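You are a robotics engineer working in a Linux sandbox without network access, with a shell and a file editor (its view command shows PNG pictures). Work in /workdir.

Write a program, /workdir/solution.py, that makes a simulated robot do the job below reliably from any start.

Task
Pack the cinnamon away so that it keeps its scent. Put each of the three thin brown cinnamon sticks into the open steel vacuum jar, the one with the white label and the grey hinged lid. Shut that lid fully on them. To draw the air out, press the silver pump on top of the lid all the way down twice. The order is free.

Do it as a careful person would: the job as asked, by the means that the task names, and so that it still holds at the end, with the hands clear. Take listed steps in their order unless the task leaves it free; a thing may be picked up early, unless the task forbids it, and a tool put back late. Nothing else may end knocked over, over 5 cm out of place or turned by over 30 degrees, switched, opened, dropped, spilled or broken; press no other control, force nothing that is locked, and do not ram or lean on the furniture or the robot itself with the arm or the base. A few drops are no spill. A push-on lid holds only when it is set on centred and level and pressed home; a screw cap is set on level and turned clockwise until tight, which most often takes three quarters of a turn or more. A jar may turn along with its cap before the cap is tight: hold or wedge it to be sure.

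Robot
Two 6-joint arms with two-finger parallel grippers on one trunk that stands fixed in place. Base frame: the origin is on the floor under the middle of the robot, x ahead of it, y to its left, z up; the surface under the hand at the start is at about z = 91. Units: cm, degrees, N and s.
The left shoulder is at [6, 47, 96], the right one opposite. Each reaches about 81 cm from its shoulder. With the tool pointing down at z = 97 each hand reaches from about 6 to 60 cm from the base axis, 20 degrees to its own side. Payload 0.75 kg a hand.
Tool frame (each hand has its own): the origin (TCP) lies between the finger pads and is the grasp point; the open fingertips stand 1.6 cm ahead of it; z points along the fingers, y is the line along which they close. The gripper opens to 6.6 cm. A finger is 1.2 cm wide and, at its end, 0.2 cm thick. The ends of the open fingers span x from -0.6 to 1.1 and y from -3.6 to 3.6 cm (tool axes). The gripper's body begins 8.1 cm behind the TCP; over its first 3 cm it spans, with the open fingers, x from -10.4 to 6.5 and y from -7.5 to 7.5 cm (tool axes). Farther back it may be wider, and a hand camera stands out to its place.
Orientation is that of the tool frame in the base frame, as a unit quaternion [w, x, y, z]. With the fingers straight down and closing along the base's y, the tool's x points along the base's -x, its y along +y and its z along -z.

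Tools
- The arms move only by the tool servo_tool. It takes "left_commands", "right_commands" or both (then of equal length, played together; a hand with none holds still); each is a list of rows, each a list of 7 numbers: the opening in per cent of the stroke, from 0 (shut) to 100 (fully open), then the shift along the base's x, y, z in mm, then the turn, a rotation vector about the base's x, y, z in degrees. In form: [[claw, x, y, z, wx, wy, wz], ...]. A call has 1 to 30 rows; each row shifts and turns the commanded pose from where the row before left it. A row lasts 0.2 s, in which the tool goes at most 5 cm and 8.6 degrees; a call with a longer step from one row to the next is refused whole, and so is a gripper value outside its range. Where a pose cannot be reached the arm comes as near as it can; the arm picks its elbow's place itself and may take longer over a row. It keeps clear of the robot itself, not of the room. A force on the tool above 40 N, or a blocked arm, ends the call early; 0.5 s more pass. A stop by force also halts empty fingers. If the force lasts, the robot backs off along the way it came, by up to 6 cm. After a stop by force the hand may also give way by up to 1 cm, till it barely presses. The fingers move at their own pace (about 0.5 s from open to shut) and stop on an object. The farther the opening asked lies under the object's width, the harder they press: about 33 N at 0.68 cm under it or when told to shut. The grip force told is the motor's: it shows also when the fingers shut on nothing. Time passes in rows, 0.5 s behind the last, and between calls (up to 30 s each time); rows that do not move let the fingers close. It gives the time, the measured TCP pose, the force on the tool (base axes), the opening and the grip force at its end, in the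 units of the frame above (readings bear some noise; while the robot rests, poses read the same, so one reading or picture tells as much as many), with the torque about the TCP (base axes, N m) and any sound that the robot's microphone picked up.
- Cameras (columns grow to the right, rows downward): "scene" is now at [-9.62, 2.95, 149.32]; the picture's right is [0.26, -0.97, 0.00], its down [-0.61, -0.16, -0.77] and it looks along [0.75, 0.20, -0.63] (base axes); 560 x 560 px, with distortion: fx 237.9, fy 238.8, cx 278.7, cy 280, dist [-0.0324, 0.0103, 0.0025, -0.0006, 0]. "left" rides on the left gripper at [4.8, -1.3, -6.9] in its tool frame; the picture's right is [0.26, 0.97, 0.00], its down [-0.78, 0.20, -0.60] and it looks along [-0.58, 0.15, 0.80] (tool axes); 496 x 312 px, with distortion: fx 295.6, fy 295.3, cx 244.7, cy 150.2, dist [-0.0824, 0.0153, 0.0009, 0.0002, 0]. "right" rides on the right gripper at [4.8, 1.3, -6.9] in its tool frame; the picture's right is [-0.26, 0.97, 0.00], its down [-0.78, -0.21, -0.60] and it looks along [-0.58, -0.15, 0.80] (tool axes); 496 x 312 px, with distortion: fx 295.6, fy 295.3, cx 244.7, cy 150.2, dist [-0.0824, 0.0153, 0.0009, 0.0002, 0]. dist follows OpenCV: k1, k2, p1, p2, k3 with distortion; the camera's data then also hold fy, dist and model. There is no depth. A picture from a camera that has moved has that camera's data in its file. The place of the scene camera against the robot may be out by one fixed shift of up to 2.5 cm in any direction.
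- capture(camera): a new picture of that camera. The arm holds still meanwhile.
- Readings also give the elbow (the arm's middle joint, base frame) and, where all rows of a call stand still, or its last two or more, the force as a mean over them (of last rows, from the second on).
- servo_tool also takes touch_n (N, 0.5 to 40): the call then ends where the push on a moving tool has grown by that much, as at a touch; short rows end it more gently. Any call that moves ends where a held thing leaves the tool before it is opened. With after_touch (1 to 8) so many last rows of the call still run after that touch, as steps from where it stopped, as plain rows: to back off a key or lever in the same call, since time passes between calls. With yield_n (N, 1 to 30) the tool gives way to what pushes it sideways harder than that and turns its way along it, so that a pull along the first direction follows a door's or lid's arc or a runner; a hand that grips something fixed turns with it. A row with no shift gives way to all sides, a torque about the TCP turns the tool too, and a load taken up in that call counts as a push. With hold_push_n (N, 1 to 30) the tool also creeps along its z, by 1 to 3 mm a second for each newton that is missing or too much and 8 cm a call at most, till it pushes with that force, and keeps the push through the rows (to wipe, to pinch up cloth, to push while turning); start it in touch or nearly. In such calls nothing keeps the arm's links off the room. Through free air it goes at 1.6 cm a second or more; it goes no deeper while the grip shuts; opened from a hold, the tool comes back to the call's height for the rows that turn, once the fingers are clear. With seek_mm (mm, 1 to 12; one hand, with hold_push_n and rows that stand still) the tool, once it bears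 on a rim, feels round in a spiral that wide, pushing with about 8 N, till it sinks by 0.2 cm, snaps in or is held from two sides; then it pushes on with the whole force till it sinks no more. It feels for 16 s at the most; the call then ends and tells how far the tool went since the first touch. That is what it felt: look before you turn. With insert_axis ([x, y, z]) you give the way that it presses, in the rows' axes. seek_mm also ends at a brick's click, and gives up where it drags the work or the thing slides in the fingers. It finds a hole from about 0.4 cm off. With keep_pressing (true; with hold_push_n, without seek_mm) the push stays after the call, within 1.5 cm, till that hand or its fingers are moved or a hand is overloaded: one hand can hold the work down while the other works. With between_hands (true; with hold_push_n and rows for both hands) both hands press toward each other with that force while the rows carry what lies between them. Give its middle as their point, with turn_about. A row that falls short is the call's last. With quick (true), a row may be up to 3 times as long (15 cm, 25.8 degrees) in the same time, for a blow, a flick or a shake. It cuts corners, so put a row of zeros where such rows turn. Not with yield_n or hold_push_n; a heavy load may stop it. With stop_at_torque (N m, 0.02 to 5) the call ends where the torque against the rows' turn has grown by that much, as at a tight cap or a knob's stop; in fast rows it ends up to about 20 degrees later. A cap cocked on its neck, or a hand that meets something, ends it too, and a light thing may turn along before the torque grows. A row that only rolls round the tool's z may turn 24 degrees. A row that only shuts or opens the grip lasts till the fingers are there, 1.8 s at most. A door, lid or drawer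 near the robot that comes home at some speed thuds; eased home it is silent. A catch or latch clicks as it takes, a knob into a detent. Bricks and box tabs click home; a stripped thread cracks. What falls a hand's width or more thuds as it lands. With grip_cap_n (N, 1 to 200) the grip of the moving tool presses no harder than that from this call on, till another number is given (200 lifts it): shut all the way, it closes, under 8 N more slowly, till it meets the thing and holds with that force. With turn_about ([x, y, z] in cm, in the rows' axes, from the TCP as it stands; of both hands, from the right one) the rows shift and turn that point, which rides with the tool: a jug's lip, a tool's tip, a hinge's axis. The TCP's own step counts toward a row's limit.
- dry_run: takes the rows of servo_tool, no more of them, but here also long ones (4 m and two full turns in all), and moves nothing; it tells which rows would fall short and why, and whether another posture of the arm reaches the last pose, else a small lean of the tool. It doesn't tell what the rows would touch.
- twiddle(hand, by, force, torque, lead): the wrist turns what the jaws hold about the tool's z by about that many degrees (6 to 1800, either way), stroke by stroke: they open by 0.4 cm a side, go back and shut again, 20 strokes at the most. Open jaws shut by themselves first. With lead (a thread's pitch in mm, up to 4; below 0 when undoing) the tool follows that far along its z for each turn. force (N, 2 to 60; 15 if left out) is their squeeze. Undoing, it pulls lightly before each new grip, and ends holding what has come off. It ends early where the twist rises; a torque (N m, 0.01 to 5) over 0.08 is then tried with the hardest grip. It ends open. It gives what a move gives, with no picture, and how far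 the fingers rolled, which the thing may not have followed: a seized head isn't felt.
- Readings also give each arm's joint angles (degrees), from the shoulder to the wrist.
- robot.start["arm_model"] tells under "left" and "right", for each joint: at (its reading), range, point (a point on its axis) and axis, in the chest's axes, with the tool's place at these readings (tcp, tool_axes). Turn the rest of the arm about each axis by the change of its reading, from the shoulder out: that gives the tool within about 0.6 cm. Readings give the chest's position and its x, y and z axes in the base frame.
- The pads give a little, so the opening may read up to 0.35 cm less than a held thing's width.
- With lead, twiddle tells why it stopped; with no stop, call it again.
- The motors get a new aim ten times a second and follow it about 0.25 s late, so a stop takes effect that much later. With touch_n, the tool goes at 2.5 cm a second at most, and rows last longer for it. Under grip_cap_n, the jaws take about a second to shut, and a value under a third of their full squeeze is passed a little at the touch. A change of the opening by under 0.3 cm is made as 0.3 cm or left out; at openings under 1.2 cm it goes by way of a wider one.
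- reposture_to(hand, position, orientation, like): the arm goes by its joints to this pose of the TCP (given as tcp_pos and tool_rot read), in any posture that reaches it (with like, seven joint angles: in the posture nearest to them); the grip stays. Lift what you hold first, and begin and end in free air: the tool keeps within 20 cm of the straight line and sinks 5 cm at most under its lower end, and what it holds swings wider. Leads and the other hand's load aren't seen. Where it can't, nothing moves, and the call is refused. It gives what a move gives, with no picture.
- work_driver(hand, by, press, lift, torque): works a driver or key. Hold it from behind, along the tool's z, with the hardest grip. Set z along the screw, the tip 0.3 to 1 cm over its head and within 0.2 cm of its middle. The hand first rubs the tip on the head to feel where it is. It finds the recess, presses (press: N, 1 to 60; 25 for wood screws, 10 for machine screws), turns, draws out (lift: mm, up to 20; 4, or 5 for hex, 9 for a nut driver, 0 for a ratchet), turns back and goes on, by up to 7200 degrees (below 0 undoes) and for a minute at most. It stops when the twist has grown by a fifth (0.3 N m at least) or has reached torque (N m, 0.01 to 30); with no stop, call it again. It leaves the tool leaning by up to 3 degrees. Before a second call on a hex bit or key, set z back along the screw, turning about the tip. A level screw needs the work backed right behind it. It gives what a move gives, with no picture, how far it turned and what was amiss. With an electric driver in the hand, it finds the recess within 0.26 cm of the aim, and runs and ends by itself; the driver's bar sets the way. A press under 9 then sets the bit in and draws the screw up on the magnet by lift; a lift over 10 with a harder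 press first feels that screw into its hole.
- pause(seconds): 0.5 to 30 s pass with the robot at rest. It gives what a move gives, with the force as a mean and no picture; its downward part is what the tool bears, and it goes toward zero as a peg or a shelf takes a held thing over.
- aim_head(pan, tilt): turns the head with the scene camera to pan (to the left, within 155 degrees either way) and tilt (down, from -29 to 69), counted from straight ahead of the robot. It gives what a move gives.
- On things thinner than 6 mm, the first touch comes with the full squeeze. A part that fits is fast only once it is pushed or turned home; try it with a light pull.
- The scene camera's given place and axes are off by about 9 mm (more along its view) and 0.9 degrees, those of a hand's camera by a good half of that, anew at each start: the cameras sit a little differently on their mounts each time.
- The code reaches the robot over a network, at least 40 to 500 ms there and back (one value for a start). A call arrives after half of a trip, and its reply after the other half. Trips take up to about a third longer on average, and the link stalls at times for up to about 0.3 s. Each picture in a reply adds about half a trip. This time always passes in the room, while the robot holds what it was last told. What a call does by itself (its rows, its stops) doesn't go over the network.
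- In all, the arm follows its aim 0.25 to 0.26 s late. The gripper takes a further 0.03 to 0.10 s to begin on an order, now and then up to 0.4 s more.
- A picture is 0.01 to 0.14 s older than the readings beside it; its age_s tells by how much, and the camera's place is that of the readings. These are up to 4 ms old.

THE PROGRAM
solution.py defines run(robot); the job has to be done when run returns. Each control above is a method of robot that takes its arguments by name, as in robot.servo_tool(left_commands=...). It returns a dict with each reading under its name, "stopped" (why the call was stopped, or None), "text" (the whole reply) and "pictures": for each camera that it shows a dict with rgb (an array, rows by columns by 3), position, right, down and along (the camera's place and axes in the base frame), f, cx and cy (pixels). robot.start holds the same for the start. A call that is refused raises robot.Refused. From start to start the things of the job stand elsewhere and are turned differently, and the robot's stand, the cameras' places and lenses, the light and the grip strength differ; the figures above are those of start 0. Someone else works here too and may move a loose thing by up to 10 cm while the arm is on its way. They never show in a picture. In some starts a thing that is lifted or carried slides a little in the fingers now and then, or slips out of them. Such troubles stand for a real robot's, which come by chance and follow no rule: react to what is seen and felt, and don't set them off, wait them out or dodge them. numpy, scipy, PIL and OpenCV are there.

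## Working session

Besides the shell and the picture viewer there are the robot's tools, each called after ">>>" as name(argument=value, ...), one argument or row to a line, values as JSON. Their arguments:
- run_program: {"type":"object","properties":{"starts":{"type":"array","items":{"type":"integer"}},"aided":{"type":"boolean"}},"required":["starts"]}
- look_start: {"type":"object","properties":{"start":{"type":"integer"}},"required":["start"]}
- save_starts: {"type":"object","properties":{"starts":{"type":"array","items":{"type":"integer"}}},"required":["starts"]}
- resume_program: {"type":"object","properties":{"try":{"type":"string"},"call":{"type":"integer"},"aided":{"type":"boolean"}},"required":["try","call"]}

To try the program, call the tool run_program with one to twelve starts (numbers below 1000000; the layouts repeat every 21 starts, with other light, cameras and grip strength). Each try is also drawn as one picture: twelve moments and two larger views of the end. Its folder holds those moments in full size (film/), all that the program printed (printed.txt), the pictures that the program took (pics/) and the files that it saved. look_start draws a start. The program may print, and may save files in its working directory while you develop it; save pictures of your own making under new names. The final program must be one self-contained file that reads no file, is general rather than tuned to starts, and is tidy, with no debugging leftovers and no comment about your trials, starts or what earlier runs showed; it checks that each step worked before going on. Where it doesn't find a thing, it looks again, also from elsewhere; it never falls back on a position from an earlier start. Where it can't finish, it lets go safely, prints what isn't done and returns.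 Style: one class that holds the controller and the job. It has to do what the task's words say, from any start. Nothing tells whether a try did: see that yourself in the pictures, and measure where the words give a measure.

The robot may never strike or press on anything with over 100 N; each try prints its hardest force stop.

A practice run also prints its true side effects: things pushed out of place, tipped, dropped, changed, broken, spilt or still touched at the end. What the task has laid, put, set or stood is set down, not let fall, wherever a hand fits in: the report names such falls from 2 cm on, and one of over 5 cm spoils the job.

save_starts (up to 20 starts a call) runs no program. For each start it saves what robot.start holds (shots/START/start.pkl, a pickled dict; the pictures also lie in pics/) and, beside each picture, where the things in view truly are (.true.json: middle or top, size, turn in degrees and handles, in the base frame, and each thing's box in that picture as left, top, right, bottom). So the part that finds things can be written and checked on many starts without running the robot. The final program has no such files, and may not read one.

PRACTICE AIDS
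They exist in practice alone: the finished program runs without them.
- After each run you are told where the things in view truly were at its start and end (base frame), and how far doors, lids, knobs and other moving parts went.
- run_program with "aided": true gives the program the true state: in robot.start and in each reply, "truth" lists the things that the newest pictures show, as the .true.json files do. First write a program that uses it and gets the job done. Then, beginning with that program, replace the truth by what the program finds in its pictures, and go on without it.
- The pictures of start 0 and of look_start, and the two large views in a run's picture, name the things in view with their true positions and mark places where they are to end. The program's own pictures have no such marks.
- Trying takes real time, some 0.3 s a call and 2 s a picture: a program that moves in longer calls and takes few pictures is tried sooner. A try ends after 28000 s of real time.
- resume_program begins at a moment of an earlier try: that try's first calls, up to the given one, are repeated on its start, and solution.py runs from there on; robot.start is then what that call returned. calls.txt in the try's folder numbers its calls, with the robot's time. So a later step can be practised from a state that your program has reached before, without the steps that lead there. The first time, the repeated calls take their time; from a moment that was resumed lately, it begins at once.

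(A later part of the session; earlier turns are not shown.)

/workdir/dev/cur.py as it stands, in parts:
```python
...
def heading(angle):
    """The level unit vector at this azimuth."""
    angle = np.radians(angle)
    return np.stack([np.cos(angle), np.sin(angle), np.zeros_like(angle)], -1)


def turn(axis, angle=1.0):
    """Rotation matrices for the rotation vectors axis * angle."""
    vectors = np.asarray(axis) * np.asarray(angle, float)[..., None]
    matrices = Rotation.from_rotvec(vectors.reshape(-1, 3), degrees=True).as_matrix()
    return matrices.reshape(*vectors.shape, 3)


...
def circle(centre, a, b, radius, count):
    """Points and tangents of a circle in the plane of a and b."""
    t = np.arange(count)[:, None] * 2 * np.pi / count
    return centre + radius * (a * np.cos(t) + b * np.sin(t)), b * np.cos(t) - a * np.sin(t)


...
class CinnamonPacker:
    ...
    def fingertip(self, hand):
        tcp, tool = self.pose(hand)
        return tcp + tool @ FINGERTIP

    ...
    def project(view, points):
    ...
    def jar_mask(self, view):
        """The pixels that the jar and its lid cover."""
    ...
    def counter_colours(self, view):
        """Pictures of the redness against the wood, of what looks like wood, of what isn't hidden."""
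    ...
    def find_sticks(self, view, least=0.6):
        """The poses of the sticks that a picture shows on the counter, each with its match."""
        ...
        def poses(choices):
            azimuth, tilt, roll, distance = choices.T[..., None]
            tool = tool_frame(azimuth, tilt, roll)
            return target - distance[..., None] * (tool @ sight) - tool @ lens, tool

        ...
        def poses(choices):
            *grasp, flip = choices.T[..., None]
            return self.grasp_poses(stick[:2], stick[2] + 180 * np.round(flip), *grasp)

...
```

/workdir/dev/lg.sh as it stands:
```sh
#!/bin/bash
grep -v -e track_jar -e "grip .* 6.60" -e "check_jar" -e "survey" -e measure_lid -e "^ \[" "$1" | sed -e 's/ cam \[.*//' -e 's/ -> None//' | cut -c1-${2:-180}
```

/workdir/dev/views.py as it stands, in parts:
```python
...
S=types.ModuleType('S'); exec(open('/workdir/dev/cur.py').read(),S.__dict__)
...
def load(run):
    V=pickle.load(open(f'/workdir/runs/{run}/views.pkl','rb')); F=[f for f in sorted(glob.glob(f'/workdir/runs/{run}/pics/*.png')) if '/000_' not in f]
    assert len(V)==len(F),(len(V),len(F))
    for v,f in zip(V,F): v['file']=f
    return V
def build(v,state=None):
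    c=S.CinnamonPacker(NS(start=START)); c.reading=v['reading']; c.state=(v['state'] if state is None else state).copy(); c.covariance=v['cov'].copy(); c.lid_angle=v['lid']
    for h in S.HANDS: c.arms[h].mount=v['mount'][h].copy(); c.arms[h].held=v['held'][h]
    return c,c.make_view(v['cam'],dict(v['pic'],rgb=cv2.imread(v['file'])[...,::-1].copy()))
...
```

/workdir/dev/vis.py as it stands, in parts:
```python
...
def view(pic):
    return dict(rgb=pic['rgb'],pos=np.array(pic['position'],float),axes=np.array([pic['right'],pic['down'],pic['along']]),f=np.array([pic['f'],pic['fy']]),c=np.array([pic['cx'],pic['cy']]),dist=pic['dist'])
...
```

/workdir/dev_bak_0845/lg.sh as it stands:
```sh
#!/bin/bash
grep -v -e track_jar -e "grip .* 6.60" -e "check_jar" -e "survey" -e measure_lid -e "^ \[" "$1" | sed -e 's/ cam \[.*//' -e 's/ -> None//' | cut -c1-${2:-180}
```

```bash
cd /workdir; dev/lg.sh runs/011_start25/log.txt 200 | grep -n -v -e plan_look -e follow_jar | sed -n '/pack_stick/,$p' | awk 'NR>60' | head -120
```

```text
101:    <press -> True 
102:    follow right [[50.34 17.68 91.87 -0.03 70.22 14.33]] tip [ 33.32 -14.06  91.14] err [-0.   -0.11 -0.  ] F [-1.4, -2.4, -7.6] w 3.01 t 101.0
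103:    grip right 1.50 1.5
104:    grip right 0 0.8
105:    follow right arr(5, 6) tip [ 33.24 -14.15  95.1 ] err [-0.07 -0.19 -0.05] F [-0.8, -1.6, -9.0] w 0.77 t 105.1
106:  plan_placing right [[ 3.8  -0.    1.29]
107:  > place <right cost 3.6 [43.3 37.6 -2.6  0.3  0.5  0.9  0.5]> t=105
108:    > travel right [ 62.69  15.56  68.95 -13.53  60.16  19.85] t=105
109:      follow right arr(2, 6) tip [ 35.63   0.72 109.  ] err [0.16 0.06 0.12] F [-8.4, -17.7, -8.1] w 0.77 t 109.2
110:      TRUE cinnamon stick [35.6, 0.1, 109.3] 44.0
113:    plan_placing right [[ 3.8  -0.    1.29]
114:    follow right arr(2, 6) tip [ 35.79   1.   107.4 ] err [-0.16  0.09  0.02] F [1.1, 3.5, 7.9] w 0.77 t 112.3
115:    follow right arr(5, 6) tip [ 36.95   1.93 102.7 ] err [-0.1   0.03 -0.05] F [0.9, 4.4, 7.2] w 0.77 t 114.6
116:      TRUE cinnamon stick [37.2, 1.0, 102.9] 40.0
118:    TEXT heard: thud
119:    grip right 1.90 1.89
120:    follow right arr(7, 6) tip [ 35.56   0.59 108.57] err [-0.03  0.01 -0.35] F [0.8, -1.5, -9.2] w 1.89 t 119.4
121:<pack_stick -> False 
122:> pack_stick t=119
123:    > travel right [  0.67 -19.3   90.64   2.45 107.48  -0.58] t=119
124:      follow right [[  0.67 -19.3   90.64   2.45 107.48  -0.58]] tip [ 30.38 -45.66 114.37] err [0.08 0.2  0.03] F [11.8, 0.4, 8.8] w 1.89 t 124.0
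125:    TRUE cinnamon stick [38.9, 1.1, 92.5] 92.0
127:  find_sticks <scene#24> -> [[44.18 13.26 47.29  0.91]] 
128:  plan_grasp left [44.18 13.26 47.29  0.91] -> <left cost 6.6 [-17.7 -26.6 -10.1   0.3   0.1]> 
129:  plan_grasp right [44.18 13.26 47.29  0.91] -> <right cost 1084.5 [-43.5 -11.9  18.8  -2.1   0.2]> 
130:  plan_placing left [[ 4.01 -0.    0.26]
131:  > pick <left cost 6.6 [-17.7 -26.6 -10.1   0.3   0.1]> t=126
132:    grip left 3.00 3.01
133:    > travel left [ 48.42  11.22 100.69 -23.51  42.76 103.62] t=129
134:      follow left arr(2, 6) tip [42.86 14.38 94.86] err [0.01 0.55 0.26] F [-8.1, 10.9, -1.0] w 3.01 t 133.5
135:    follow left [ 48.42  11.22 100.69 -23.51  42.76 103.62] tip [42.92 13.58 94.59] err [ 0.08 -0.25 -0.01] F [-2.7, 3.8, 3.8] w 3.01 t 134.6
137:    find_sticks <left#26> 0.45 -> [[44.86 13.68 50.08  0.97]] 
138:    plan_grasp left [44.86 13.68 50.08  0.97] -> <left cost 8.0 [-15.7 -29.   -7.4   0.1   0. ]> 
139:    follow left arr(3, 6) tip [44.28 13.94 92.64] err [-0.08  0.15 -0.24] F [-0.8, -1.5, 5.6] w 3.01 t 138.1
140:    > press left [44.75 13.95 92.32] arr(3, 3) 0.50 0.25 6 t=138
141:      follow left arr(3, 6) tip [45.24 13.36 91.89] err [-0.16 -0.11  0.99] F [-15.2, 12.5, 11.2] w 3.04 t 140.0
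142:      follow left [[ 46.38  17.37 100.35 -26.6   36.02 111.24]] tip [45.42 13.26 91.88] err [ 0.03 -0.21  1.24] F [-6.4, -0.7, 20.3] w 3.04 t 141.2
143:    <press -> True 
144:    grip left 1.50 1.54
145:    grip left 0 0.0
146:    grip left 3.00 2.8
147:    follow left arr(5, 6) tip [43.24 14.07 94.48] err [-0.09 -0.04 -0.08] F [11.1, -12.1, -2.7] w 3.01 t 147.3
148:  ! pick: the fingers have missed the stick
149:! pack_stick: the fingers have missed the stick
150:> pack_stick t=147
151:    > travel left [ -0.28 -19.18  90.7   -0.07 111.38   2.12] t=147
152:      follow left arr(2, 6) tip [ 29.33  46.69 114.32] err [ 0.45 -0.42  0.04] F [1.2, -0.9, -7.3] w 3.01 t 151.3
153:    TRUE cinnamon stick [46.9, 11.2, 91.4] 213.0
155:  find_sticks <scene#27> -> [[45.87 11.04 36.96  0.94]] 
156:  plan_grasp left [45.87 11.04 36.96  0.94] -> <left cost 13.9 [-26.7 -30.3 -14.2   0.7   0.3]> 
157:  plan_grasp right [45.87 11.04 36.96  0.94] -> <right cost 1081.2 [-41.5 -16.5  16.1  -2.2   0.2]> 
158:  plan_placing left [[ 4.13 -0.   -0.29]
159:  > pick <left cost 13.9 [-26.7 -30.3 -14.2   0.7   0.3]> t=153
160:    grip left 3.00 3.01
161:    > travel left [ 48.74  12.48 103.06 -32.21  32.11 101.52] t=157
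162:      follow left arr(2, 6) tip [44.38 12.55 94.41] err [-0.1   0.57  0.11] F [-8.9, 10.1, 0.3] w 3.01 t 161.3
164:    find_sticks <left#29> 0.45 -> [[46.96 11.77 33.32  1.  ]] 
165:    plan_grasp left [46.96 11.77 33.32  1.  ] -> <left cost 13.6 [-33.2 -31.2 -13.3   0.5   0.2]> 
166:    follow left arr(3, 6) tip [46.54 11.88 92.34] err [ 0.07 -0.17 -0.33] F [-1.1, 0.0, 5.0] w 3.01 t 164.9
167:    follow left [ 48.69  15.86 104.05 -47.75  28.41 114.69] tip [46.61 12.01 92.58] err [ 0.14 -0.03 -0.08] F [9.6, -13.7, -2.9] w 3.01 t 166.2
168:    > press left [46.94 12.12 92.22] arr(3, 3) 0.50 0.25 6 t=166
169:      follow left arr(3, 6) tip [47.61 11.46 92.07] err [-0.19 -0.14  1.13] F [-22.4, 17.1, 11.8] w 2.97 t 168.5
170:      follow left [[ 47.71  19.72 102.37 -50.37  26.34 117.08]] tip [47.65 11.34 92.09] err [-0.15 -0.26  1.41] F [-10.8, 6.6, 15.4] w 2.9 t 169.8
171:    <press -> True 
172:    grip left 1.50 1.5
173:    grip left 0 0.0
174:    grip left 3.00 2.62
175:    follow left arr(5, 6) tip [44.93 12.37 94.24] err [-0.22 -0.12  0.14] F [10.2, -11.8, -5.1] w 3.01 t 175.8
176:  ! pick: the fingers have missed the stick
177:! pack_stick: the fingers have missed the stick
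178:> pack_stick t=176
179:    > travel left [ -0.28 -19.18  90.7   -0.07 111.38   2.12] t=176
180:      follow left arr(2, 6) tip [ 29.02  46.81 114.51] err [ 0.15 -0.3   0.23] F [2.4, -1.1, -7.7] w 3.01 t 180.1
181:    TRUE cinnamon stick [47.6, 9.8, 91.4] 201.0
183:  find_sticks <scene#30> -> [[46.76  9.97 23.69  0.94]] 
184:  plan_grasp left [46.76  9.97 23.69  0.94] -> <left cost 18.0 [-29.6 -28.  -19.3  -0.    0.2]> 
185:  plan_grasp right [46.76  9.97 23.69  0.94] -> <right cost 901.7 [-43.2 -16.3  24.   -1.9   0.3]> 
186:  plan_placing left [[ 3.44 -0.   -0.09]
187:  > pick <left cost 18.0 [-29.6 -28.  -19.3  -0.    0.2]> t=181
188:    grip left 3.00 3.01
189:    > travel left [ 45.08  12.78 102.79 -14.66  25.71  67.99] t=186
190:      follow left arr(2, 6) tip [44.81 11.01 94.02] err [-0.16  0.09 -0.27] F [-6.0, 8.5, 1.9] w 3.01 t 190.2
192:    find_sticks <left#32> 0.45 -> [[47.24 10.31 21.41  1.  ]] 
193:    plan_grasp left [47.24 10.31 21.41  1.  ] -> <left cost 16.6 [-32.6 -27.4 -15.2   0.2   0.3]> 
194:    follow left arr(3, 6) tip [46.46 10.51 92.76] err [-0.09 -0.03  0.04] F [-8.9, 10.8, 0.9] w 3.01 t 193.5
195:    > press left [47.03 10.51 92.27] arr(3, 3) 0.50 0.25 6 t=194
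196:      follow left arr(3, 6) tip [47.73  9.81 91.95] err [ 0.02 -0.07  1.03] F [-23.0, 19.9, 12.8] w 2.97 t 195.5
197:      follow left [[ 45.46  20.42  99.72 -29.29  21.95  83.45]] tip [47.78  9.71 92.01] err [ 0.07 -0.18  1.33] F [-10.0, 3.0, 21.9] w 3.04 t 196.8
198:    <press -> True 
199:    TEXT stopped in row 1 (left hand): the force on the tool passed its limit at 40 N (the readings are from after the stop); the commanded pose is now the measured one
200:    ! grip: stopped in row 1 (left hand): the force on the tool passed its limit at 40 N (the readings are from after the stop); the commanded pose is now the measured one
201:  ! pick: stopped in row 1 (left hand): the force on the tool passed its limit at 40 N (the readings are from after the stop); the commanded pose is now the measured one
202:! pack_stick: stopped in row 1 (left hand): the force on the tool passed its limit at 40 N (the readings are from after the stop); the commanded pose is now the measured one
203:> pack_stick t=198
204:    > travel left [ -0.28 -19.18  90.7   -0.07 111.38   2.13] t=198
205:      follow left arr(3, 6) tip [ 29.3   46.89 115.12] err [ 0.43 -0.22  0.84] F [2.3, -0.5, -7.9] w 1.54 t 202.9
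206:    TRUE cinnamon stick [47.7, 9.3, 91.4] 199.0
208:  find_sticks <scene#33> -> [[47.07  9.48 16.8   0.85]] 
209:  plan_grasp left [47.07  9.48 16.8   0.85] -> <left cost 18.4 [-30.2 -27.  -20.9  -0.3   0. ]> 
210:  plan_grasp right [47.07  9.48 16.8   0.85] -> <right cost 911.0 [ 26.3 -29.4 -23.9   2.2   1. ]> 
211:  plan_placing left [[ 3.18 -0.    0.01]
212:  > pick <left cost 18.4 [-30.2 -27.  -20.9  -0.3   0. ]> t=204
213:    grip left 3.00 3.01
214:    > travel left [ 42.93  13.29 101.86  -1.26  25.24  47.12] t=209
215:      follow left arr(2, 6) tip [44.32 11.09 94.76] err [-0.83  0.54  0.46] F [-9.8, 10.0, 0.5] w 3.01 t 213.5
216:    follow left [ 42.93  13.29 101.86  -1.26  25.24  47.12] tip [45.18 10.37 94.19] err [ 0.02 -0.18 -0.11] F [-11.7, 10.2, -2.2] w 3.01 t 214.5
218:    find_sticks <left#35> 0.45 -> [[47.46  9.76 17.69  1.  ] [ 57.63 -12.34 119.64   0.46]] 
219:    plan_grasp left [47.46  9.76 17.69  1.  ] -> <left cost 18.0 [-33.2 -26.6 -18.    0.1   0. ]> 
220:    follow left arr(3, 6) tip [46.8  10.   92.61] err [ 0.06 -0.03 -0.11] F [-9.2, 11.2, 1.5] w 3.01 t 218.0
221:    > press left [47.21  9.95 92.27] arr(3, 3) 0.50 0.25 6 t=218
222:      follow left arr(3, 6) tip [47.82  9.26 91.97] err [-0.02 -0.01  1.05] F [-19.5, 13.0, 11.3] w 3.01 t 219.9
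223:      follow left [[ 44.23  20.84  99.03 -18.93  19.92  67.5 ]] tip [47.87  9.17 91.96] err [ 0.04 -0.1   1.28] F [-5.7, 0.3, 19.1] w 2.97 t 221.2
224:    <press -> True 
225:    grip left 1.50 1.44
226:    grip left 0 0.0
227:    grip left 3.00 2.97
228:    follow left arr(5, 6) tip [45.81 10.86 94.04] err [ 0.16  0.08 -0.18] F [11.2, -11.8, -4.2] w 3.01 t 227.9
229:  ! pick: the fingers have missed the stick
230:! pack_stick: the fingers have missed the stick
231:> pack_stick t=228
```

```bash
cd /workdir; dev/lg.sh runs/011_start33/log.txt 170 | grep -v -e plan_look -e follow_jar -e "follow " -e "grip " | awk '/pack_stick t=/{n++} n>=3' | head -40; echo; dev/lg.sh runs/011_start39/log.txt 170 | grep -v -e plan_look -e follow_jar -e "follow " -e "grip " | grep -B12 -A10 "no longer" | head -40; ls runs/011_start33/pics | sed -n '25,40p' | tr '\n' ' '; cat dev/mont.py
```

```text
> pack_stick t=122
    > travel left [  1.65 -18.93  90.91  -2.64 109.49   0.13] t=122
    TRUE cinnamon stick [36.2, -7.0, 91.9] 177.0
  find_sticks <scene#24> -> [] 
  > search_sticks t=129
    > travel right [39.74  6.99 74.84 11.26 87.29 41.25] t=129
    find_sticks <right#25> -> [[ 46.51 -14.8   98.16   1.  ]] 
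  <search_sticks -> [[ 46.51 -14.8   98.16   1.  ]] 
  plan_grasp left [ 46.51 -14.8   98.16   1.  ] -> <left cost 1421.2 [-38.6  34.4   8.4  -2.2   1. ]> 
  plan_grasp right [ 46.51 -14.8   98.16   1.  ] -> <right cost 4.3 [-38.   16.4  -2.2  -0.7   0.3]> 
  plan_placing right [[ 2.44 -0.   -0.47]
  > pick <right cost 4.3 [-38.   16.4  -2.2  -0.7   0.3]> t=133
    > travel right [ 19.43  33.17  70.54  40.93  83.79 -78.21] t=136
    find_sticks <right#27> 0.45 -> [[ 47.1  -16.87  99.16   0.54]] 
    plan_grasp right [ 47.1  -16.87  99.16   0.54] -> <right cost 2.8 [-34.   14.1  -1.4  -0.3   0.4]> 
    > travel right [ 19.25  33.04  68.38  36.14  85.66 -79.27] t=140
    find_sticks <right#29> 0.45 -> [] 
  ! pick: the stick is no longer in its place
! pack_stick: the stick is no longer in its place
> pack_stick t=142
    > travel right [  0.95 -18.98  90.78  -1.21 109.89   0.58] t=142
  find_sticks <scene#30> -> [] 
  > search_sticks t=149
    > travel right [ 32.99  12.61  66.89  -2.33  91.94 -80.95] t=149
    find_sticks <right#31> -> [[ 47.22 -14.64  98.58   1.  ]] 
  <search_sticks -> [[ 47.22 -14.64  98.58   1.  ]] 
  plan_grasp left [ 47.22 -14.64  98.58   1.  ] -> <left cost 1320.4 [-38.5  32.   13.4  -2.1   0.8]> 
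  plan_grasp right [ 47.22 -14.64  98.58   1.  ] -> <right cost 5.1 [-39.8  14.2  -1.4  -0.7   0.4]> 
  plan_placing right [[ 2.4  -0.   -0.51]
  > pick <right cost 5.1 [-39.8  14.2  -1.4  -0.7   0.4]> t=154
    > travel right [ 18.9   33.56  70.38  42.11  82.74 -81.2 ] t=156
      TRUE vacuum jar pump [47.8, -13.6, 108.3] 90
    find_sticks <right#33> 0.45 -> [[ 54.36 -17.35  46.04   0.5 ]] 
  ! pick: the stick is no longer in its place
! pack_stick: the stick is no longer in its place
> pack_stick t=159
    > travel right [  0.95 -18.98  90.78  -1.21 109.89   0.58] t=159
  find_sticks <scene#34> -> [] 
  > search_sticks t=165
    > travel right [ 33.38  12.16  67.24  -2.59  92.41 -77.54] t=165

> pack_stick t=68
    > travel right [  1.18 -19.24  90.74  -0.84 107.04   0.57] t=68
    TRUE cinnamon stick [40.6, -0.5, 91.9] 46.0
  find_sticks <scene#18> -> [[ 31.7   29.08 109.39   0.92] [ 35.32  14.76 164.01   0.93]] 
  plan_grasp left [ 31.7   29.08 109.39   0.92] -> <left cost 0.2 [-0.3  0.  -0.   0.   0.6]> 
  plan_grasp right [ 31.7   29.08 109.39   0.92] -> <right cost 677.7 [36.6 35.  -0.9  2.2  0.9]> 
  plan_grasp left [ 35.32  14.76 164.01   0.93] -> <left cost 0.0 [ 0.2 -0.2 -0.1  0.   0.4]> 
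  plan_grasp right [ 35.32  14.76 164.01   0.93] -> <right cost 11.0 [ 28.9 -29.7  13.1   0.    0.1]> 
  plan_placing left [[ 3.82 -0.    1.31]
  > pick <left cost 0.0 [ 0.2 -0.2 -0.1  0.   0.4]> t=74
    > travel left [  48.09   15.86   86.66   -0.28   77.37 -147.91] t=78
    find_sticks <left#20> 0.45 -> [] 
  ! pick: the stick is no longer in its place
! pack_stick: the stick is no longer in its place
> pack_stick t=84
    > travel left [ -0.86 -19.39  90.68   2.69 108.7   -3.97] t=84
  find_sticks <scene#21> -> [[ 31.72  29.03 108.67   0.98] [ 35.24  14.79 164.51   0.94]] 
  plan_grasp left [ 31.72  29.03 108.67   0.98] -> <left cost 0.2 [ 0.3 -0.1 -0.   0.   0.3]> 
  plan_grasp right [ 31.72  29.03 108.67   0.98] -> <right cost 675.4 [36.6 35.   3.   2.2  0.9]> 
  plan_placing left [[ 3.8   0.    1.32]
  > pick <left cost 0.2 [ 0.3 -0.1 -0.   0.   0.3]> t=92
    > travel left [ 34.58  -6.37 115.36   0.04  70.71 143.23] t=95
    find_sticks <left#23> 0.45 -> [[ 32.2   28.78 108.65   0.69]] 
    plan_grasp left [ 32.2   28.78 108.65   0.69] -> <left cost 0.2 [-3.1 -0.4 -0.7 -0.2  0.3]> 
016_right.json 016_right.png 018_scene.json 018_scene.png 019_right.json 019_right.png 021_scene.json 021_scene.png 025_scene.json 025_scene.png 026_left.json 026_left.png 042_scene.json 042_scene.png 043_left.json 043_left.png import sys,cv2,numpy as np
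ims=[]
for f in sys.argv[1:]:
    im=cv2.imread(f)
    if 'scene' in f or 'film/' in f:
        im=im[170:400,150:450]; im=cv2.resize(im,None,fx=2.1,fy=2.1,interpolation=cv2.INTER_CUBIC)
    else: im=cv2.resize(im,None,fx=1.27,fy=1.27)
    im=(255*(im/255.)**0.6).astype(np.uint8); c=np.zeros((483,630,3),np.uint8); c[:im.shape[0],:im.shape[1]]=im[:483,:630]
    cv2.putText(c,f.replace('runs/','').replace('pics/',''),(5,15),0,.5,(0,255,255),1); ims.append(c)
if len(ims)%2: ims.append(ims[0]*0)
cv2.imwrite('/workdir/dev/m.png',np.vstack([np.hstack(ims[i:i+2]) for i in range(0,len(ims),2)]))
```

```bash
cd /workdir; cat dev/views.py; python3 - <<'E'
import os
for r,ns in (('011_start33',(27,29,33)),('011_start39',(20,23,))):
    fs=sorted(f for f in os.listdir(f'runs/{r}/pics') if f.endswith('png'))
    print(r,len(fs),fs[:5],[fs[n] for n in ns])
E
```

```text
"""Rebuild calibrated views from a dev run."""
import sys,pickle,glob,types,json,numpy as np,cv2
from types import SimpleNamespace as NS
S=types.ModuleType('S'); exec(open('/workdir/dev/cur.py').read(),S.__dict__)
np.set_printoptions(suppress=True, precision=2, linewidth=200)
START=pickle.load(open('/workdir/shots/0/start.pkl','rb'))
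def load(run):
    V=pickle.load(open(f'/workdir/runs/{run}/views.pkl','rb')); F=[f for f in sorted(glob.glob(f'/workdir/runs/{run}/pics/*.png')) if '/000_' not in f]
    assert len(V)==len(F),(len(V),len(F))
    for v,f in zip(V,F): v['file']=f
    return V
def build(v,state=None):
    c=S.CinnamonPacker(NS(start=START)); c.reading=v['reading']; c.state=(v['state'] if state is None else state).copy(); c.covariance=v['cov'].copy(); c.lid_angle=v['lid']
    for h in S.HANDS: c.arms[h].mount=v['mount'][h].copy(); c.arms[h].held=v['held'][h]
    return c,c.make_view(v['cam'],dict(v['pic'],rgb=cv2.imread(v['file'])[...,::-1].copy()))
def thing(V,name):
    for v in V:
        for t in v['truth'] or []:
            if t['name']==name: return t
011_start33 113 ['000_left.png', '000_right.png', '000_scene.png', '001_scene.png', '004_left.png'] ['084_scene.png', '090_scene.png', '097_scene.png']
011_start39 44 ['000_left.png', '000_right.png', '000_scene.png', '001_scene.png', '004_left.png'] ['043_scene.png', '054_left.png']
```

```bash
cd /workdir; cat > dev/show.py <<'E'
"""show.py run n [run n ...] -> montage of these views with the true sticks drawn"""
import sys; sys.path.insert(0,'/workdir/dev')
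from views import *
A=sys.argv[1:]; ims=[]; cache={}
for run,n in zip(A[::2],A[1::2]):
    V=cache.setdefault(run,None) or load(run); cache[run]=V; v=V[int(n)]; c,view=build(v)
    im=(255*(view.rgb[...,::-1]/255.)**0.6).astype(np.uint8).copy()
    cs,_=cv2.findContours((view.free*(1-c.jar_mask(view))>.5).astype(np.uint8),cv2.RETR_LIST,cv2.CHAIN_APPROX_SIMPLE); cv2.drawContours(im,cs,-1,(255,128,0),1)
    for t in v['truth'] or []:
        if 'cinnamon' in t['name']:
            P=np.array(t['centre'])+np.outer([-3.5,3.5],S.heading(t['yaw']+90.))
            for p in c.project(view,P): cv2.circle(im,tuple(p.round().astype(int).tolist()),3,(0,255,0),1)
    if v['cam']=='scene': im=cv2.resize(im[170:400,150:450],None,fx=2.1,fy=2.1,interpolation=cv2.INTER_CUBIC)
    else: im=cv2.resize(im,None,fx=1.27,fy=1.27)
    o=np.zeros((483 if 'scene' in [cache[r][int(k)]['cam'] for r,k in zip(A[::2],A[1::2]) if r in cache] else 396,630,3),np.uint8); o[:im.shape[0],:im.shape[1]]=im[:o.shape[0],:630]
    cv2.putText(o,f'{run} #{n}',(5,15),0,.5,(0,255,255),1); ims.append(o)
H=max(i.shape[0] for i in ims); ims=[np.pad(i,((0,H-i.shape[0]),(0,0),(0,0))) for i in ims]
if len(ims)%2: ims.append(ims[0]*0)
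cv2.imwrite('/workdir/dev/m.png',np.vstack([np.hstack(ims[i:i+2]) for i in range(0,len(ims),2)]))
E
python3 dev/show.py 011_start33 27 011_start33 29 011_start39 20 011_start39 23
```

```text
(no output)
```

View /workdir/dev/m.png

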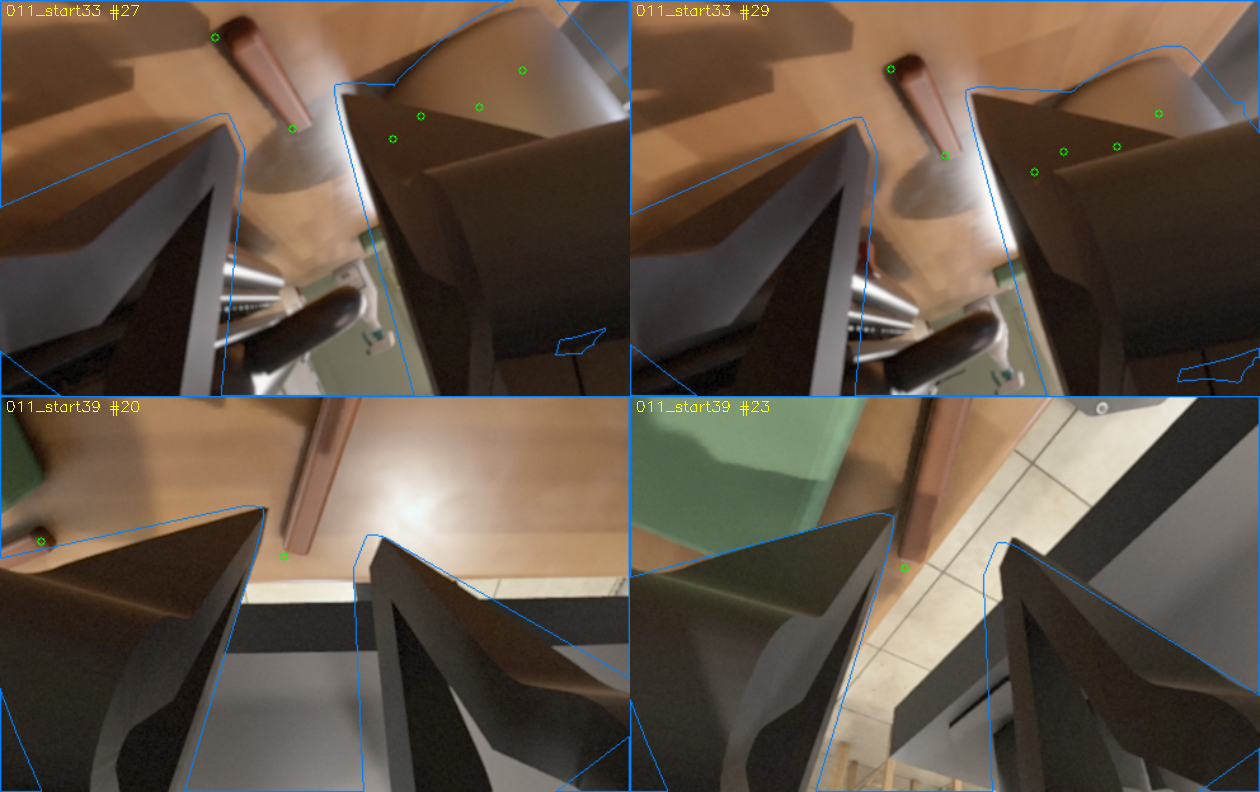

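```bash
cd /workdir; cat > dev/t_hover.py <<'E'
import sys,re,os; sys.path.insert(0,'/workdir/dev')
from views import *
def dataset(pat):
    out=[]
    for d in sorted(glob.glob(f'/workdir/runs/{pat}_start*')):
        run=os.path.basename(d)
        try: V=load(run)
        except Exception as e: continue
        L=open(d+'/log.txt').read()
        for m in re.finditer(r'find_sticks <(left|right)#(\d+)>( 0\.45| \[)?',L):
            n=int(m.group(2)); v=V[n]
            if not m.group(3) or not v['truth']: continue
            c,view=build(v); tip=c.fingertip(v['cam'])
            T=[np.r_[t['centre'][:2],t['yaw']+90.] for t in v['truth'] if 'cinnamon' in t['name'] and t['centre'][2]<91.7]
            if not T: continue
            t=min(T,key=lambda t:np.linalg.norm(t[:2]-tip[:2]))
            if np.linalg.norm(t[:2]-tip[:2])<7: out.append((run,n,c,view,t))
    return out
def err(s,t):
    d=np.r_[s[:2]-t[:2],0]@S.turn(S.Z,t[2]); return np.array([d[0],d[1],(s[2]-t[2]+90)%180-90])
if __name__=='__main__':
    D=dataset(sys.argv[1]); E=[]
    for run,n,c,view,t in D:
        st=c.find_sticks(view,0.0); s=min(st,key=lambda s:np.linalg.norm(s[:2]-t[:2]),default=np.zeros(4)); e=err(s,t); E.append(np.r_[e,s[3]])
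        if s[3]<0.85 or abs(e[0])>0.9 or abs(e[1])>0.6 or abs(e[2])>5: print(run,n,view.camera,t,'err',e,'score %.2f'%s[3])
    E=np.array(E); ok=np.abs(E[:,:2]).max(1)<4; print(len(E),'rms',np.sqrt((E[ok,:3]**2).mean(0)),'mean',E[ok].mean(0))
E
OMP_NUM_THREADS=1 timeout 550 python3 dev/t_hover.py '01[01]'
```

```text
010_start22 14 left [ 35.7  15.6 102. ] err [0.28 1.07 0.4 ] score 0.79
010_start22 26 left [ 45.2  15.4 193. ] err [ 0.81 -0.17 -1.02] score 0.63
010_start22 29 left [ 45.4  14.9 193. ] err [ 0.92 -0.08 -0.88] score 0.89
010_start23 14 left [ 32.8  22.4 220. ] err [ 0.11 -0.54  0.14] score 0.82
010_start23 20 left [ 43.1  13.  -20. ] err [-0.47 -0.11 -0.42] score 0.59
010_start23 23 right [ 40.5 -19.1  22. ] err [0.02 1.32 1.18] score 0.81
010_start23 29 left [ 43.1  13.  -20. ] err [-0.49  0.03 -0.19] score 0.63
010_start25 20 left [ 39.1  24.9 182. ] err [ 0.37 -0.43  0.82] score 0.52
010_start26 14 left [ 40.   17.6 144. ] err [-0.08  0.97 -2.04] score 0.95
010_start26 20 left [ 50.2  24.2 221. ] err [ 0.79  0.34 -1.28] score 0.62
010_start26 26 right [43.2 -9.7 29. ] err [-0.6  -0.06 -1.93] score 0.71
010_start27 16 left [ 37.7  24.8 114. ] err [-0.36  0.86 -0.84] score 0.68
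010_start27 22 right [ 33.4 -18.3 229. ] err [ 0.01 -0.26 -1.22] score 0.78
010_start31 22 left [ 32.7  20.  264. ] err [ 0.29 -0.19 -0.26] score 0.68
010_start32 14 left [ 32.   32.6 -89. ] err [ 0.65 -0.43 -0.07] score 0.75
010_start32 20 left [45.  33.1 41. ] err [ 0.3  -0.46 -2.39] score 0.67
010_start32 26 right [ 43.2  -4.3 182. ] err [ 0.06 -0.06  0.87] score 0.81
010_start34 20 left [ 31.6  14.5 102. ] err [ 0.   -0.41  0.39] score 0.80
010_start35 26 right [ 42.5 -16.9 -29. ] err [-1.19  0.04  0.22] score 0.74
010_start40 14 left [ 41.7  10.7 166. ] err [ 0.24  0.35 -0.63] score 0.74
010_start40 20 left [ 50.2  19.3 260. ] err [-0.02 -0.37 -0.2 ] score 0.82
011_start20 14 left [34.2 16.9 70. ] err [-0.89 -0.19 -0.05] score 0.65
011_start20 26 left [31.3 -8.  80. ] err [-0.36 -0.11  8.3 ] score 0.76
011_start21 14 left [46.7 34.4 36. ] err [ 0.37 -1.21 -0.5 ] score 0.77
011_start21 20 left [46.1 19.4 60. ] err [-0.97 -1.42 -2.95] score 0.91
011_start21 26 right [ 42.7 -14.6  86. ] err [ 0.12 -0.77 -0.16] score 0.89
011_start22 20 left [ 35.7  15.6 102. ] err [0.28 0.91 0.46] score 1.00
011_start22 26 left [ 45.2  15.4 193. ] err [ 0.78 -0.61  1.64] score 0.89
011_start25 32 left [ 47.6   9.8 201. ] err [ 0.15 -0.61  0.29] score 1.00
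011_start28 14 right [ 37.9 -17.4  62. ] err [0.55 0.52 0.21] score 0.76
011_start28 20 left [45.7 22.8  3. ] err [ 0.1  -0.27 -0.08] score 0.60
011_start29 14 left [ 41.2  23.9 115. ] err [ 0.44 -0.15  1.93] score 0.79
011_start29 20 right [ 37.  -20.8 180. ] err [-0.55 -0.41  1.65] score 0.79
011_start33 14 left [ 33.4  27.9 -12. ] err [ 0.13 -0.23 -1.35] score 0.46
011_start33 27 right [ 47.4 -15.  100. ] err [-1.79  0.62 -0.84] score 0.55
011_start33 29 right [ 47.4 -15.  100. ] err [-1.19  0.51 -1.56] score 0.30
011_start33 33 right [ 47.4 -15.  100. ] err [-1.14  2.65 52.2 ] score 0.22
011_start33 37 right [ 47.4 -15.  100. ] err [-3.23  0.65 -1.14] score 0.43
011_start36 20 right [38.  -4.7  6. ] err [0.14 0.25 0.8 ] score 0.77
011_start37 20 right [37.6 -2.5 59. ] err [1.03 0.41 5.8 ] score 0.57
011_start38 20 left [ 43.   12.5 -47. ] err [-0.94 -0.71  0.03] score 0.77
011_start38 26 right [ 45.5 -16.1  62. ] err [ 0.1   0.87 -1.52] score 1.00
011_start39 14 right [ 30.9 -17.6  99. ] err [-0.12 -0.32  2.75] score 0.60
011_start39 20 left [ 35.6  15.1 -17. ] err [ 2.59 -0.47 -0.14] score 0.28
011_start39 23 left [ 32.1  29.3 -72. ] err [ 0.54 -0.05  1.05] score 0.71
011_start39 29 left [ 35.6  15.1 -17. ] err [ 0.55 -0.37 -0.04] score 0.58
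011_start40 14 left [ 41.7  10.7 166. ] err [ 0.31  0.35 -0.36] score 0.76
011_start40 20 right [ 43.9 -14.2 194. ] err [ 0.35 -0.07  0.63] score 0.73
79 rms [0.71 0.57 6.09] mean [ 0.03 -0.02  0.82  0.8 ]
```

```bash
cd /workdir; cat > /tmp/t2.py <<'E'
import sys; sys.path.insert(0,'/workdir/dev')
from views import *
ims=[]
for run,n in [('010_start22',26),('010_start23',20),('010_start25',20),('011_start33',14),('011_start33',29),('011_start37',20),('011_start39',20),('011_start28',20)]:
    c,view=build(load(run)[n]); red,wood,shown=c.counter_colours(view)
    im=(255*(view.rgb[...,::-1]/255.)**0.7).astype(np.uint8)
    r=np.dstack([np.clip(wood*90,0,255),np.clip(red*600+60,0,255),np.clip(red*600+60,0,255)])*(0.3+0.7*shown[...,None])
    ims.append(np.hstack([im[:200,80:430],r.astype(np.uint8)[:200,80:430]]))
cv2.imwrite('/workdir/dev/m.png',np.vstack([np.hstack(ims[i:i+2]) for i in range(0,len(ims),2)]))
E
python3 /tmp/t2.py
```

```text
(no output)
```

View /workdir/dev/m.png

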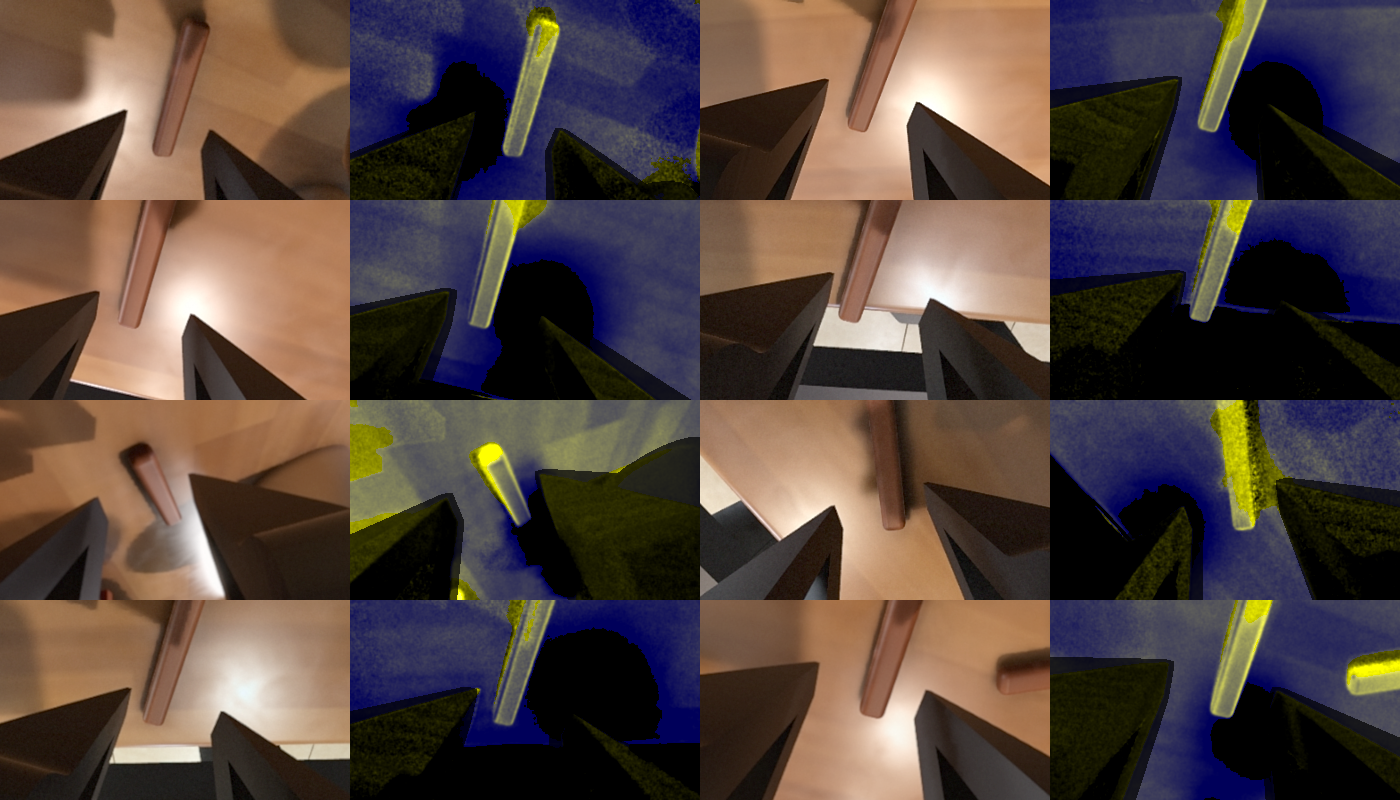

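```bash
cd /workdir; cat > /tmp/t3.py <<'E'
import sys; sys.path.insert(0,'/workdir/dev')
from t_hover import *
from views import S
grid,heading,sample=S.grid,S.heading,S.sample
def match(c,view,colours,poses,P):
    redness,_,shown=colours
    across=np.array([-P['fl'],P['fl'],-P['b'],0,P['b']]); along=np.r_[np.linspace(-0.46,0.46,14),-0.6,0.6]*7
    pattern=grid(across,along)
    points=(np.c_[poses[:,:2],np.full(len(poses),91.45)][:,None]+pattern[:,:1]*heading(poses[:,2:]+90)+pattern[:,1:]*heading(poses[:,2:]))
    px=c.project(view,points); r,s=(sample(i,px).reshape(-1,5,16) for i in (redness,shown))
    ground=np.where(s[:,:2]>.5,r[:,:2],-9).max(1); ok=(ground>-9)*s[:,2:].min(1)
    con=np.clip((r[:,2:]-ground[:,None])/P['k']-P['o'],-1,1).mean(1)*ok
    return (con[:,:14].sum(1)-P['e']*np.maximum(con[:,14:],0).sum(1))/(ok[:,:14].sum(1)*P['n']+14*(1-P['n']))
def refind(c,view,colours,stick,P):
    pose=stick[:3]
    for step,n in ((0.3,10),(0.15,4),(0.06,4)):
        st=np.arange(-n,n+1)*step
        tr=pose+grid(st,st,8*st[::1+(n>4)]); sc=match(c,view,colours,tr,P)
        pose=tr[sc.argmax()] if n>4 else tr[sc>sc.max()-0.03].mean(0)
    return np.r_[pose,sc.max()]
D=dataset('01[01]'); C=[c.counter_colours(v) for _,_,c,v,_ in D]
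pickle.dump(None,open('/tmp/x','wb'))
for P in (dict(fl=1.1,b=.3,k=.05,o=.6,e=2,n=.7),dict(fl=1.0,b=.35,k=.07,o=.4,e=2,n=.7),dict(fl=1.3,b=.35,k=.07,o=.4,e=2,n=.7)):
    rng=np.random.default_rng(0); E=[];N=[]
    for (run,n,c,view,t),col in zip(D,C):
        s=refind(c,view,col,t+rng.normal(size=3)*[.8,.8,4],P); e=err(s,t); E.append(np.r_[e,s[3]])
        if s[3]<0.6 or abs(e[0])>1.2 or abs(e[2])>5: print('  ',run,n,view.camera,t,'err',e,'score %.2f'%s[3])
        N.append(max(refind(c,view,col,t+np.r_[sg*6*heading(t[2]+90.)[:2],0],P)[3] for sg in (-1,1)))
    E=np.array(E); print(P,'rms',np.sqrt((E[:,:3]**2).mean(0)),'mean',E.mean(0),'low',np.sort(E[:,3])[:6],'neg',np.sort(N)[-8:],flush=True)
E
OMP_NUM_THREADS=1 timeout 570 python3 /tmp/t3.py
```

```text
   010_start27 16 left [ 37.7  24.8 114. ] err [-0.22  0.73  6.12] score 0.88
   010_start27 28 right [ 34.3   3.9 197. ] err [1.23 0.21 2.7 ] score 1.00
   011_start20 14 left [34.2 16.9 70. ] err [-1.84 -0.18 -1.93] score 0.86
   011_start21 20 left [46.1 19.4 60. ] err [-0.94 -1.33 -5.96] score 0.99
   011_start33 33 right [ 47.4 -15.  100. ] err [-3.42  0.46 -3.94] score 0.69
   011_start33 37 right [ 47.4 -15.  100. ] err [-2.36  0.63 -0.14] score 0.80
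{'fl': 1.1, 'b': 0.3, 'k': 0.05, 'o': 0.6, 'e': 2, 'n': 0.7} rms [0.68 0.48 1.79] mean [-0.02 -0.05 -0.03  0.96] low [0.69 0.72 0.8  0.86 0.86 0.88] neg [0.45 0.48 0.48 0.57 0.59 0.71 0.75 0.82]
   011_start20 14 left [34.2 16.9 70. ] err [-1.84 -0.22 -0.65] score 0.85
   011_start21 20 left [46.1 19.4 60. ] err [-1.74 -1.26  4.4 ] score 0.99
   011_start33 33 right [ 47.4 -15.  100. ] err [-2.36  0.55  1.12] score 0.72
   011_start33 37 right [ 47.4 -15.  100. ] err [-2.38  0.59  1.09] score 0.77
{'fl': 1.0, 'b': 0.35, 'k': 0.07, 'o': 0.4, 'e': 2, 'n': 0.7} rms [0.62 0.48 1.36] mean [-0.04 -0.05  0.11  0.95] low [0.72 0.77 0.8  0.85 0.85 0.85] neg [0.42 0.43 0.44 0.48 0.48 0.64 0.71 0.78]
   010_start27 16 left [ 37.7  24.8 114. ] err [-0.28  0.7   5.7 ] score 0.87
   010_start27 22 right [ 33.4 -18.3 229. ] err [ 3.9   0.32 18.58] score 0.95
   010_start27 28 right [ 34.3   3.9 197. ] err [1.2  0.21 0.05] score 1.00
   011_start20 14 left [34.2 16.9 70. ] err [-1.85 -0.22 -1.7 ] score 0.86
   011_start21 20 left [46.1 19.4 60. ] err [-1.52 -1.21  5.12] score 0.93
   011_start33 33 right [ 47.4 -15.  100. ] err [-2.83  0.57  0.25] score 0.69
   011_start33 37 right [ 47.4 -15.  100. ] err [-2.3   0.61  0.41] score 0.76
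{'fl': 1.3, 'b': 0.35, 'k': 0.07, 'o': 0.4, 'e': 2, 'n': 0.7} rms [0.79 0.48 2.58] mean [ 0.02 -0.04  0.44  0.95] low [0.67 0.69 0.76 0.82 0.86 0.87] neg [0.5  0.52 0.52 0.55 0.6  0.63 0.63 0.78]
```

```bash
cd /workdir; cat > /tmp/t2.py <<'E'
import sys; sys.path.insert(0,'/workdir/dev')
from views import *
ims=[]
for run,n in [('010_start22',26),('011_start20',14),('011_start21',20),('011_start33',33),('011_start33',37),('011_start37',20),('011_start39',20),('010_start27',22)]:
    c,view=build(load(run)[n]); red,wood,shown=c.counter_colours(view)
    im=(255*(view.rgb[...,::-1]/255.)**0.7).astype(np.uint8)
    R,G,B=np.moveaxis(cv2.GaussianBlur(view.rgb.astype(np.float32),(0,0),1.0),-1,0)
    f=((R-G)-(G-B))/(R-B+25); f-=np.median(f[(wood*shown)>.5])
    r=np.dstack([np.clip(f*400+100,0,255)]*3)*(0.3+0.7*shown[...,None])
    ims.append(np.hstack([im[:170,80:430],r.astype(np.uint8)[:170,80:430]]))
cv2.imwrite('/workdir/dev/m.png',np.vstack([np.hstack(ims[i:i+2]) for i in range(0,len(ims),2)]))
E
python3 /tmp/t2.py
```

```text
(no output)
```

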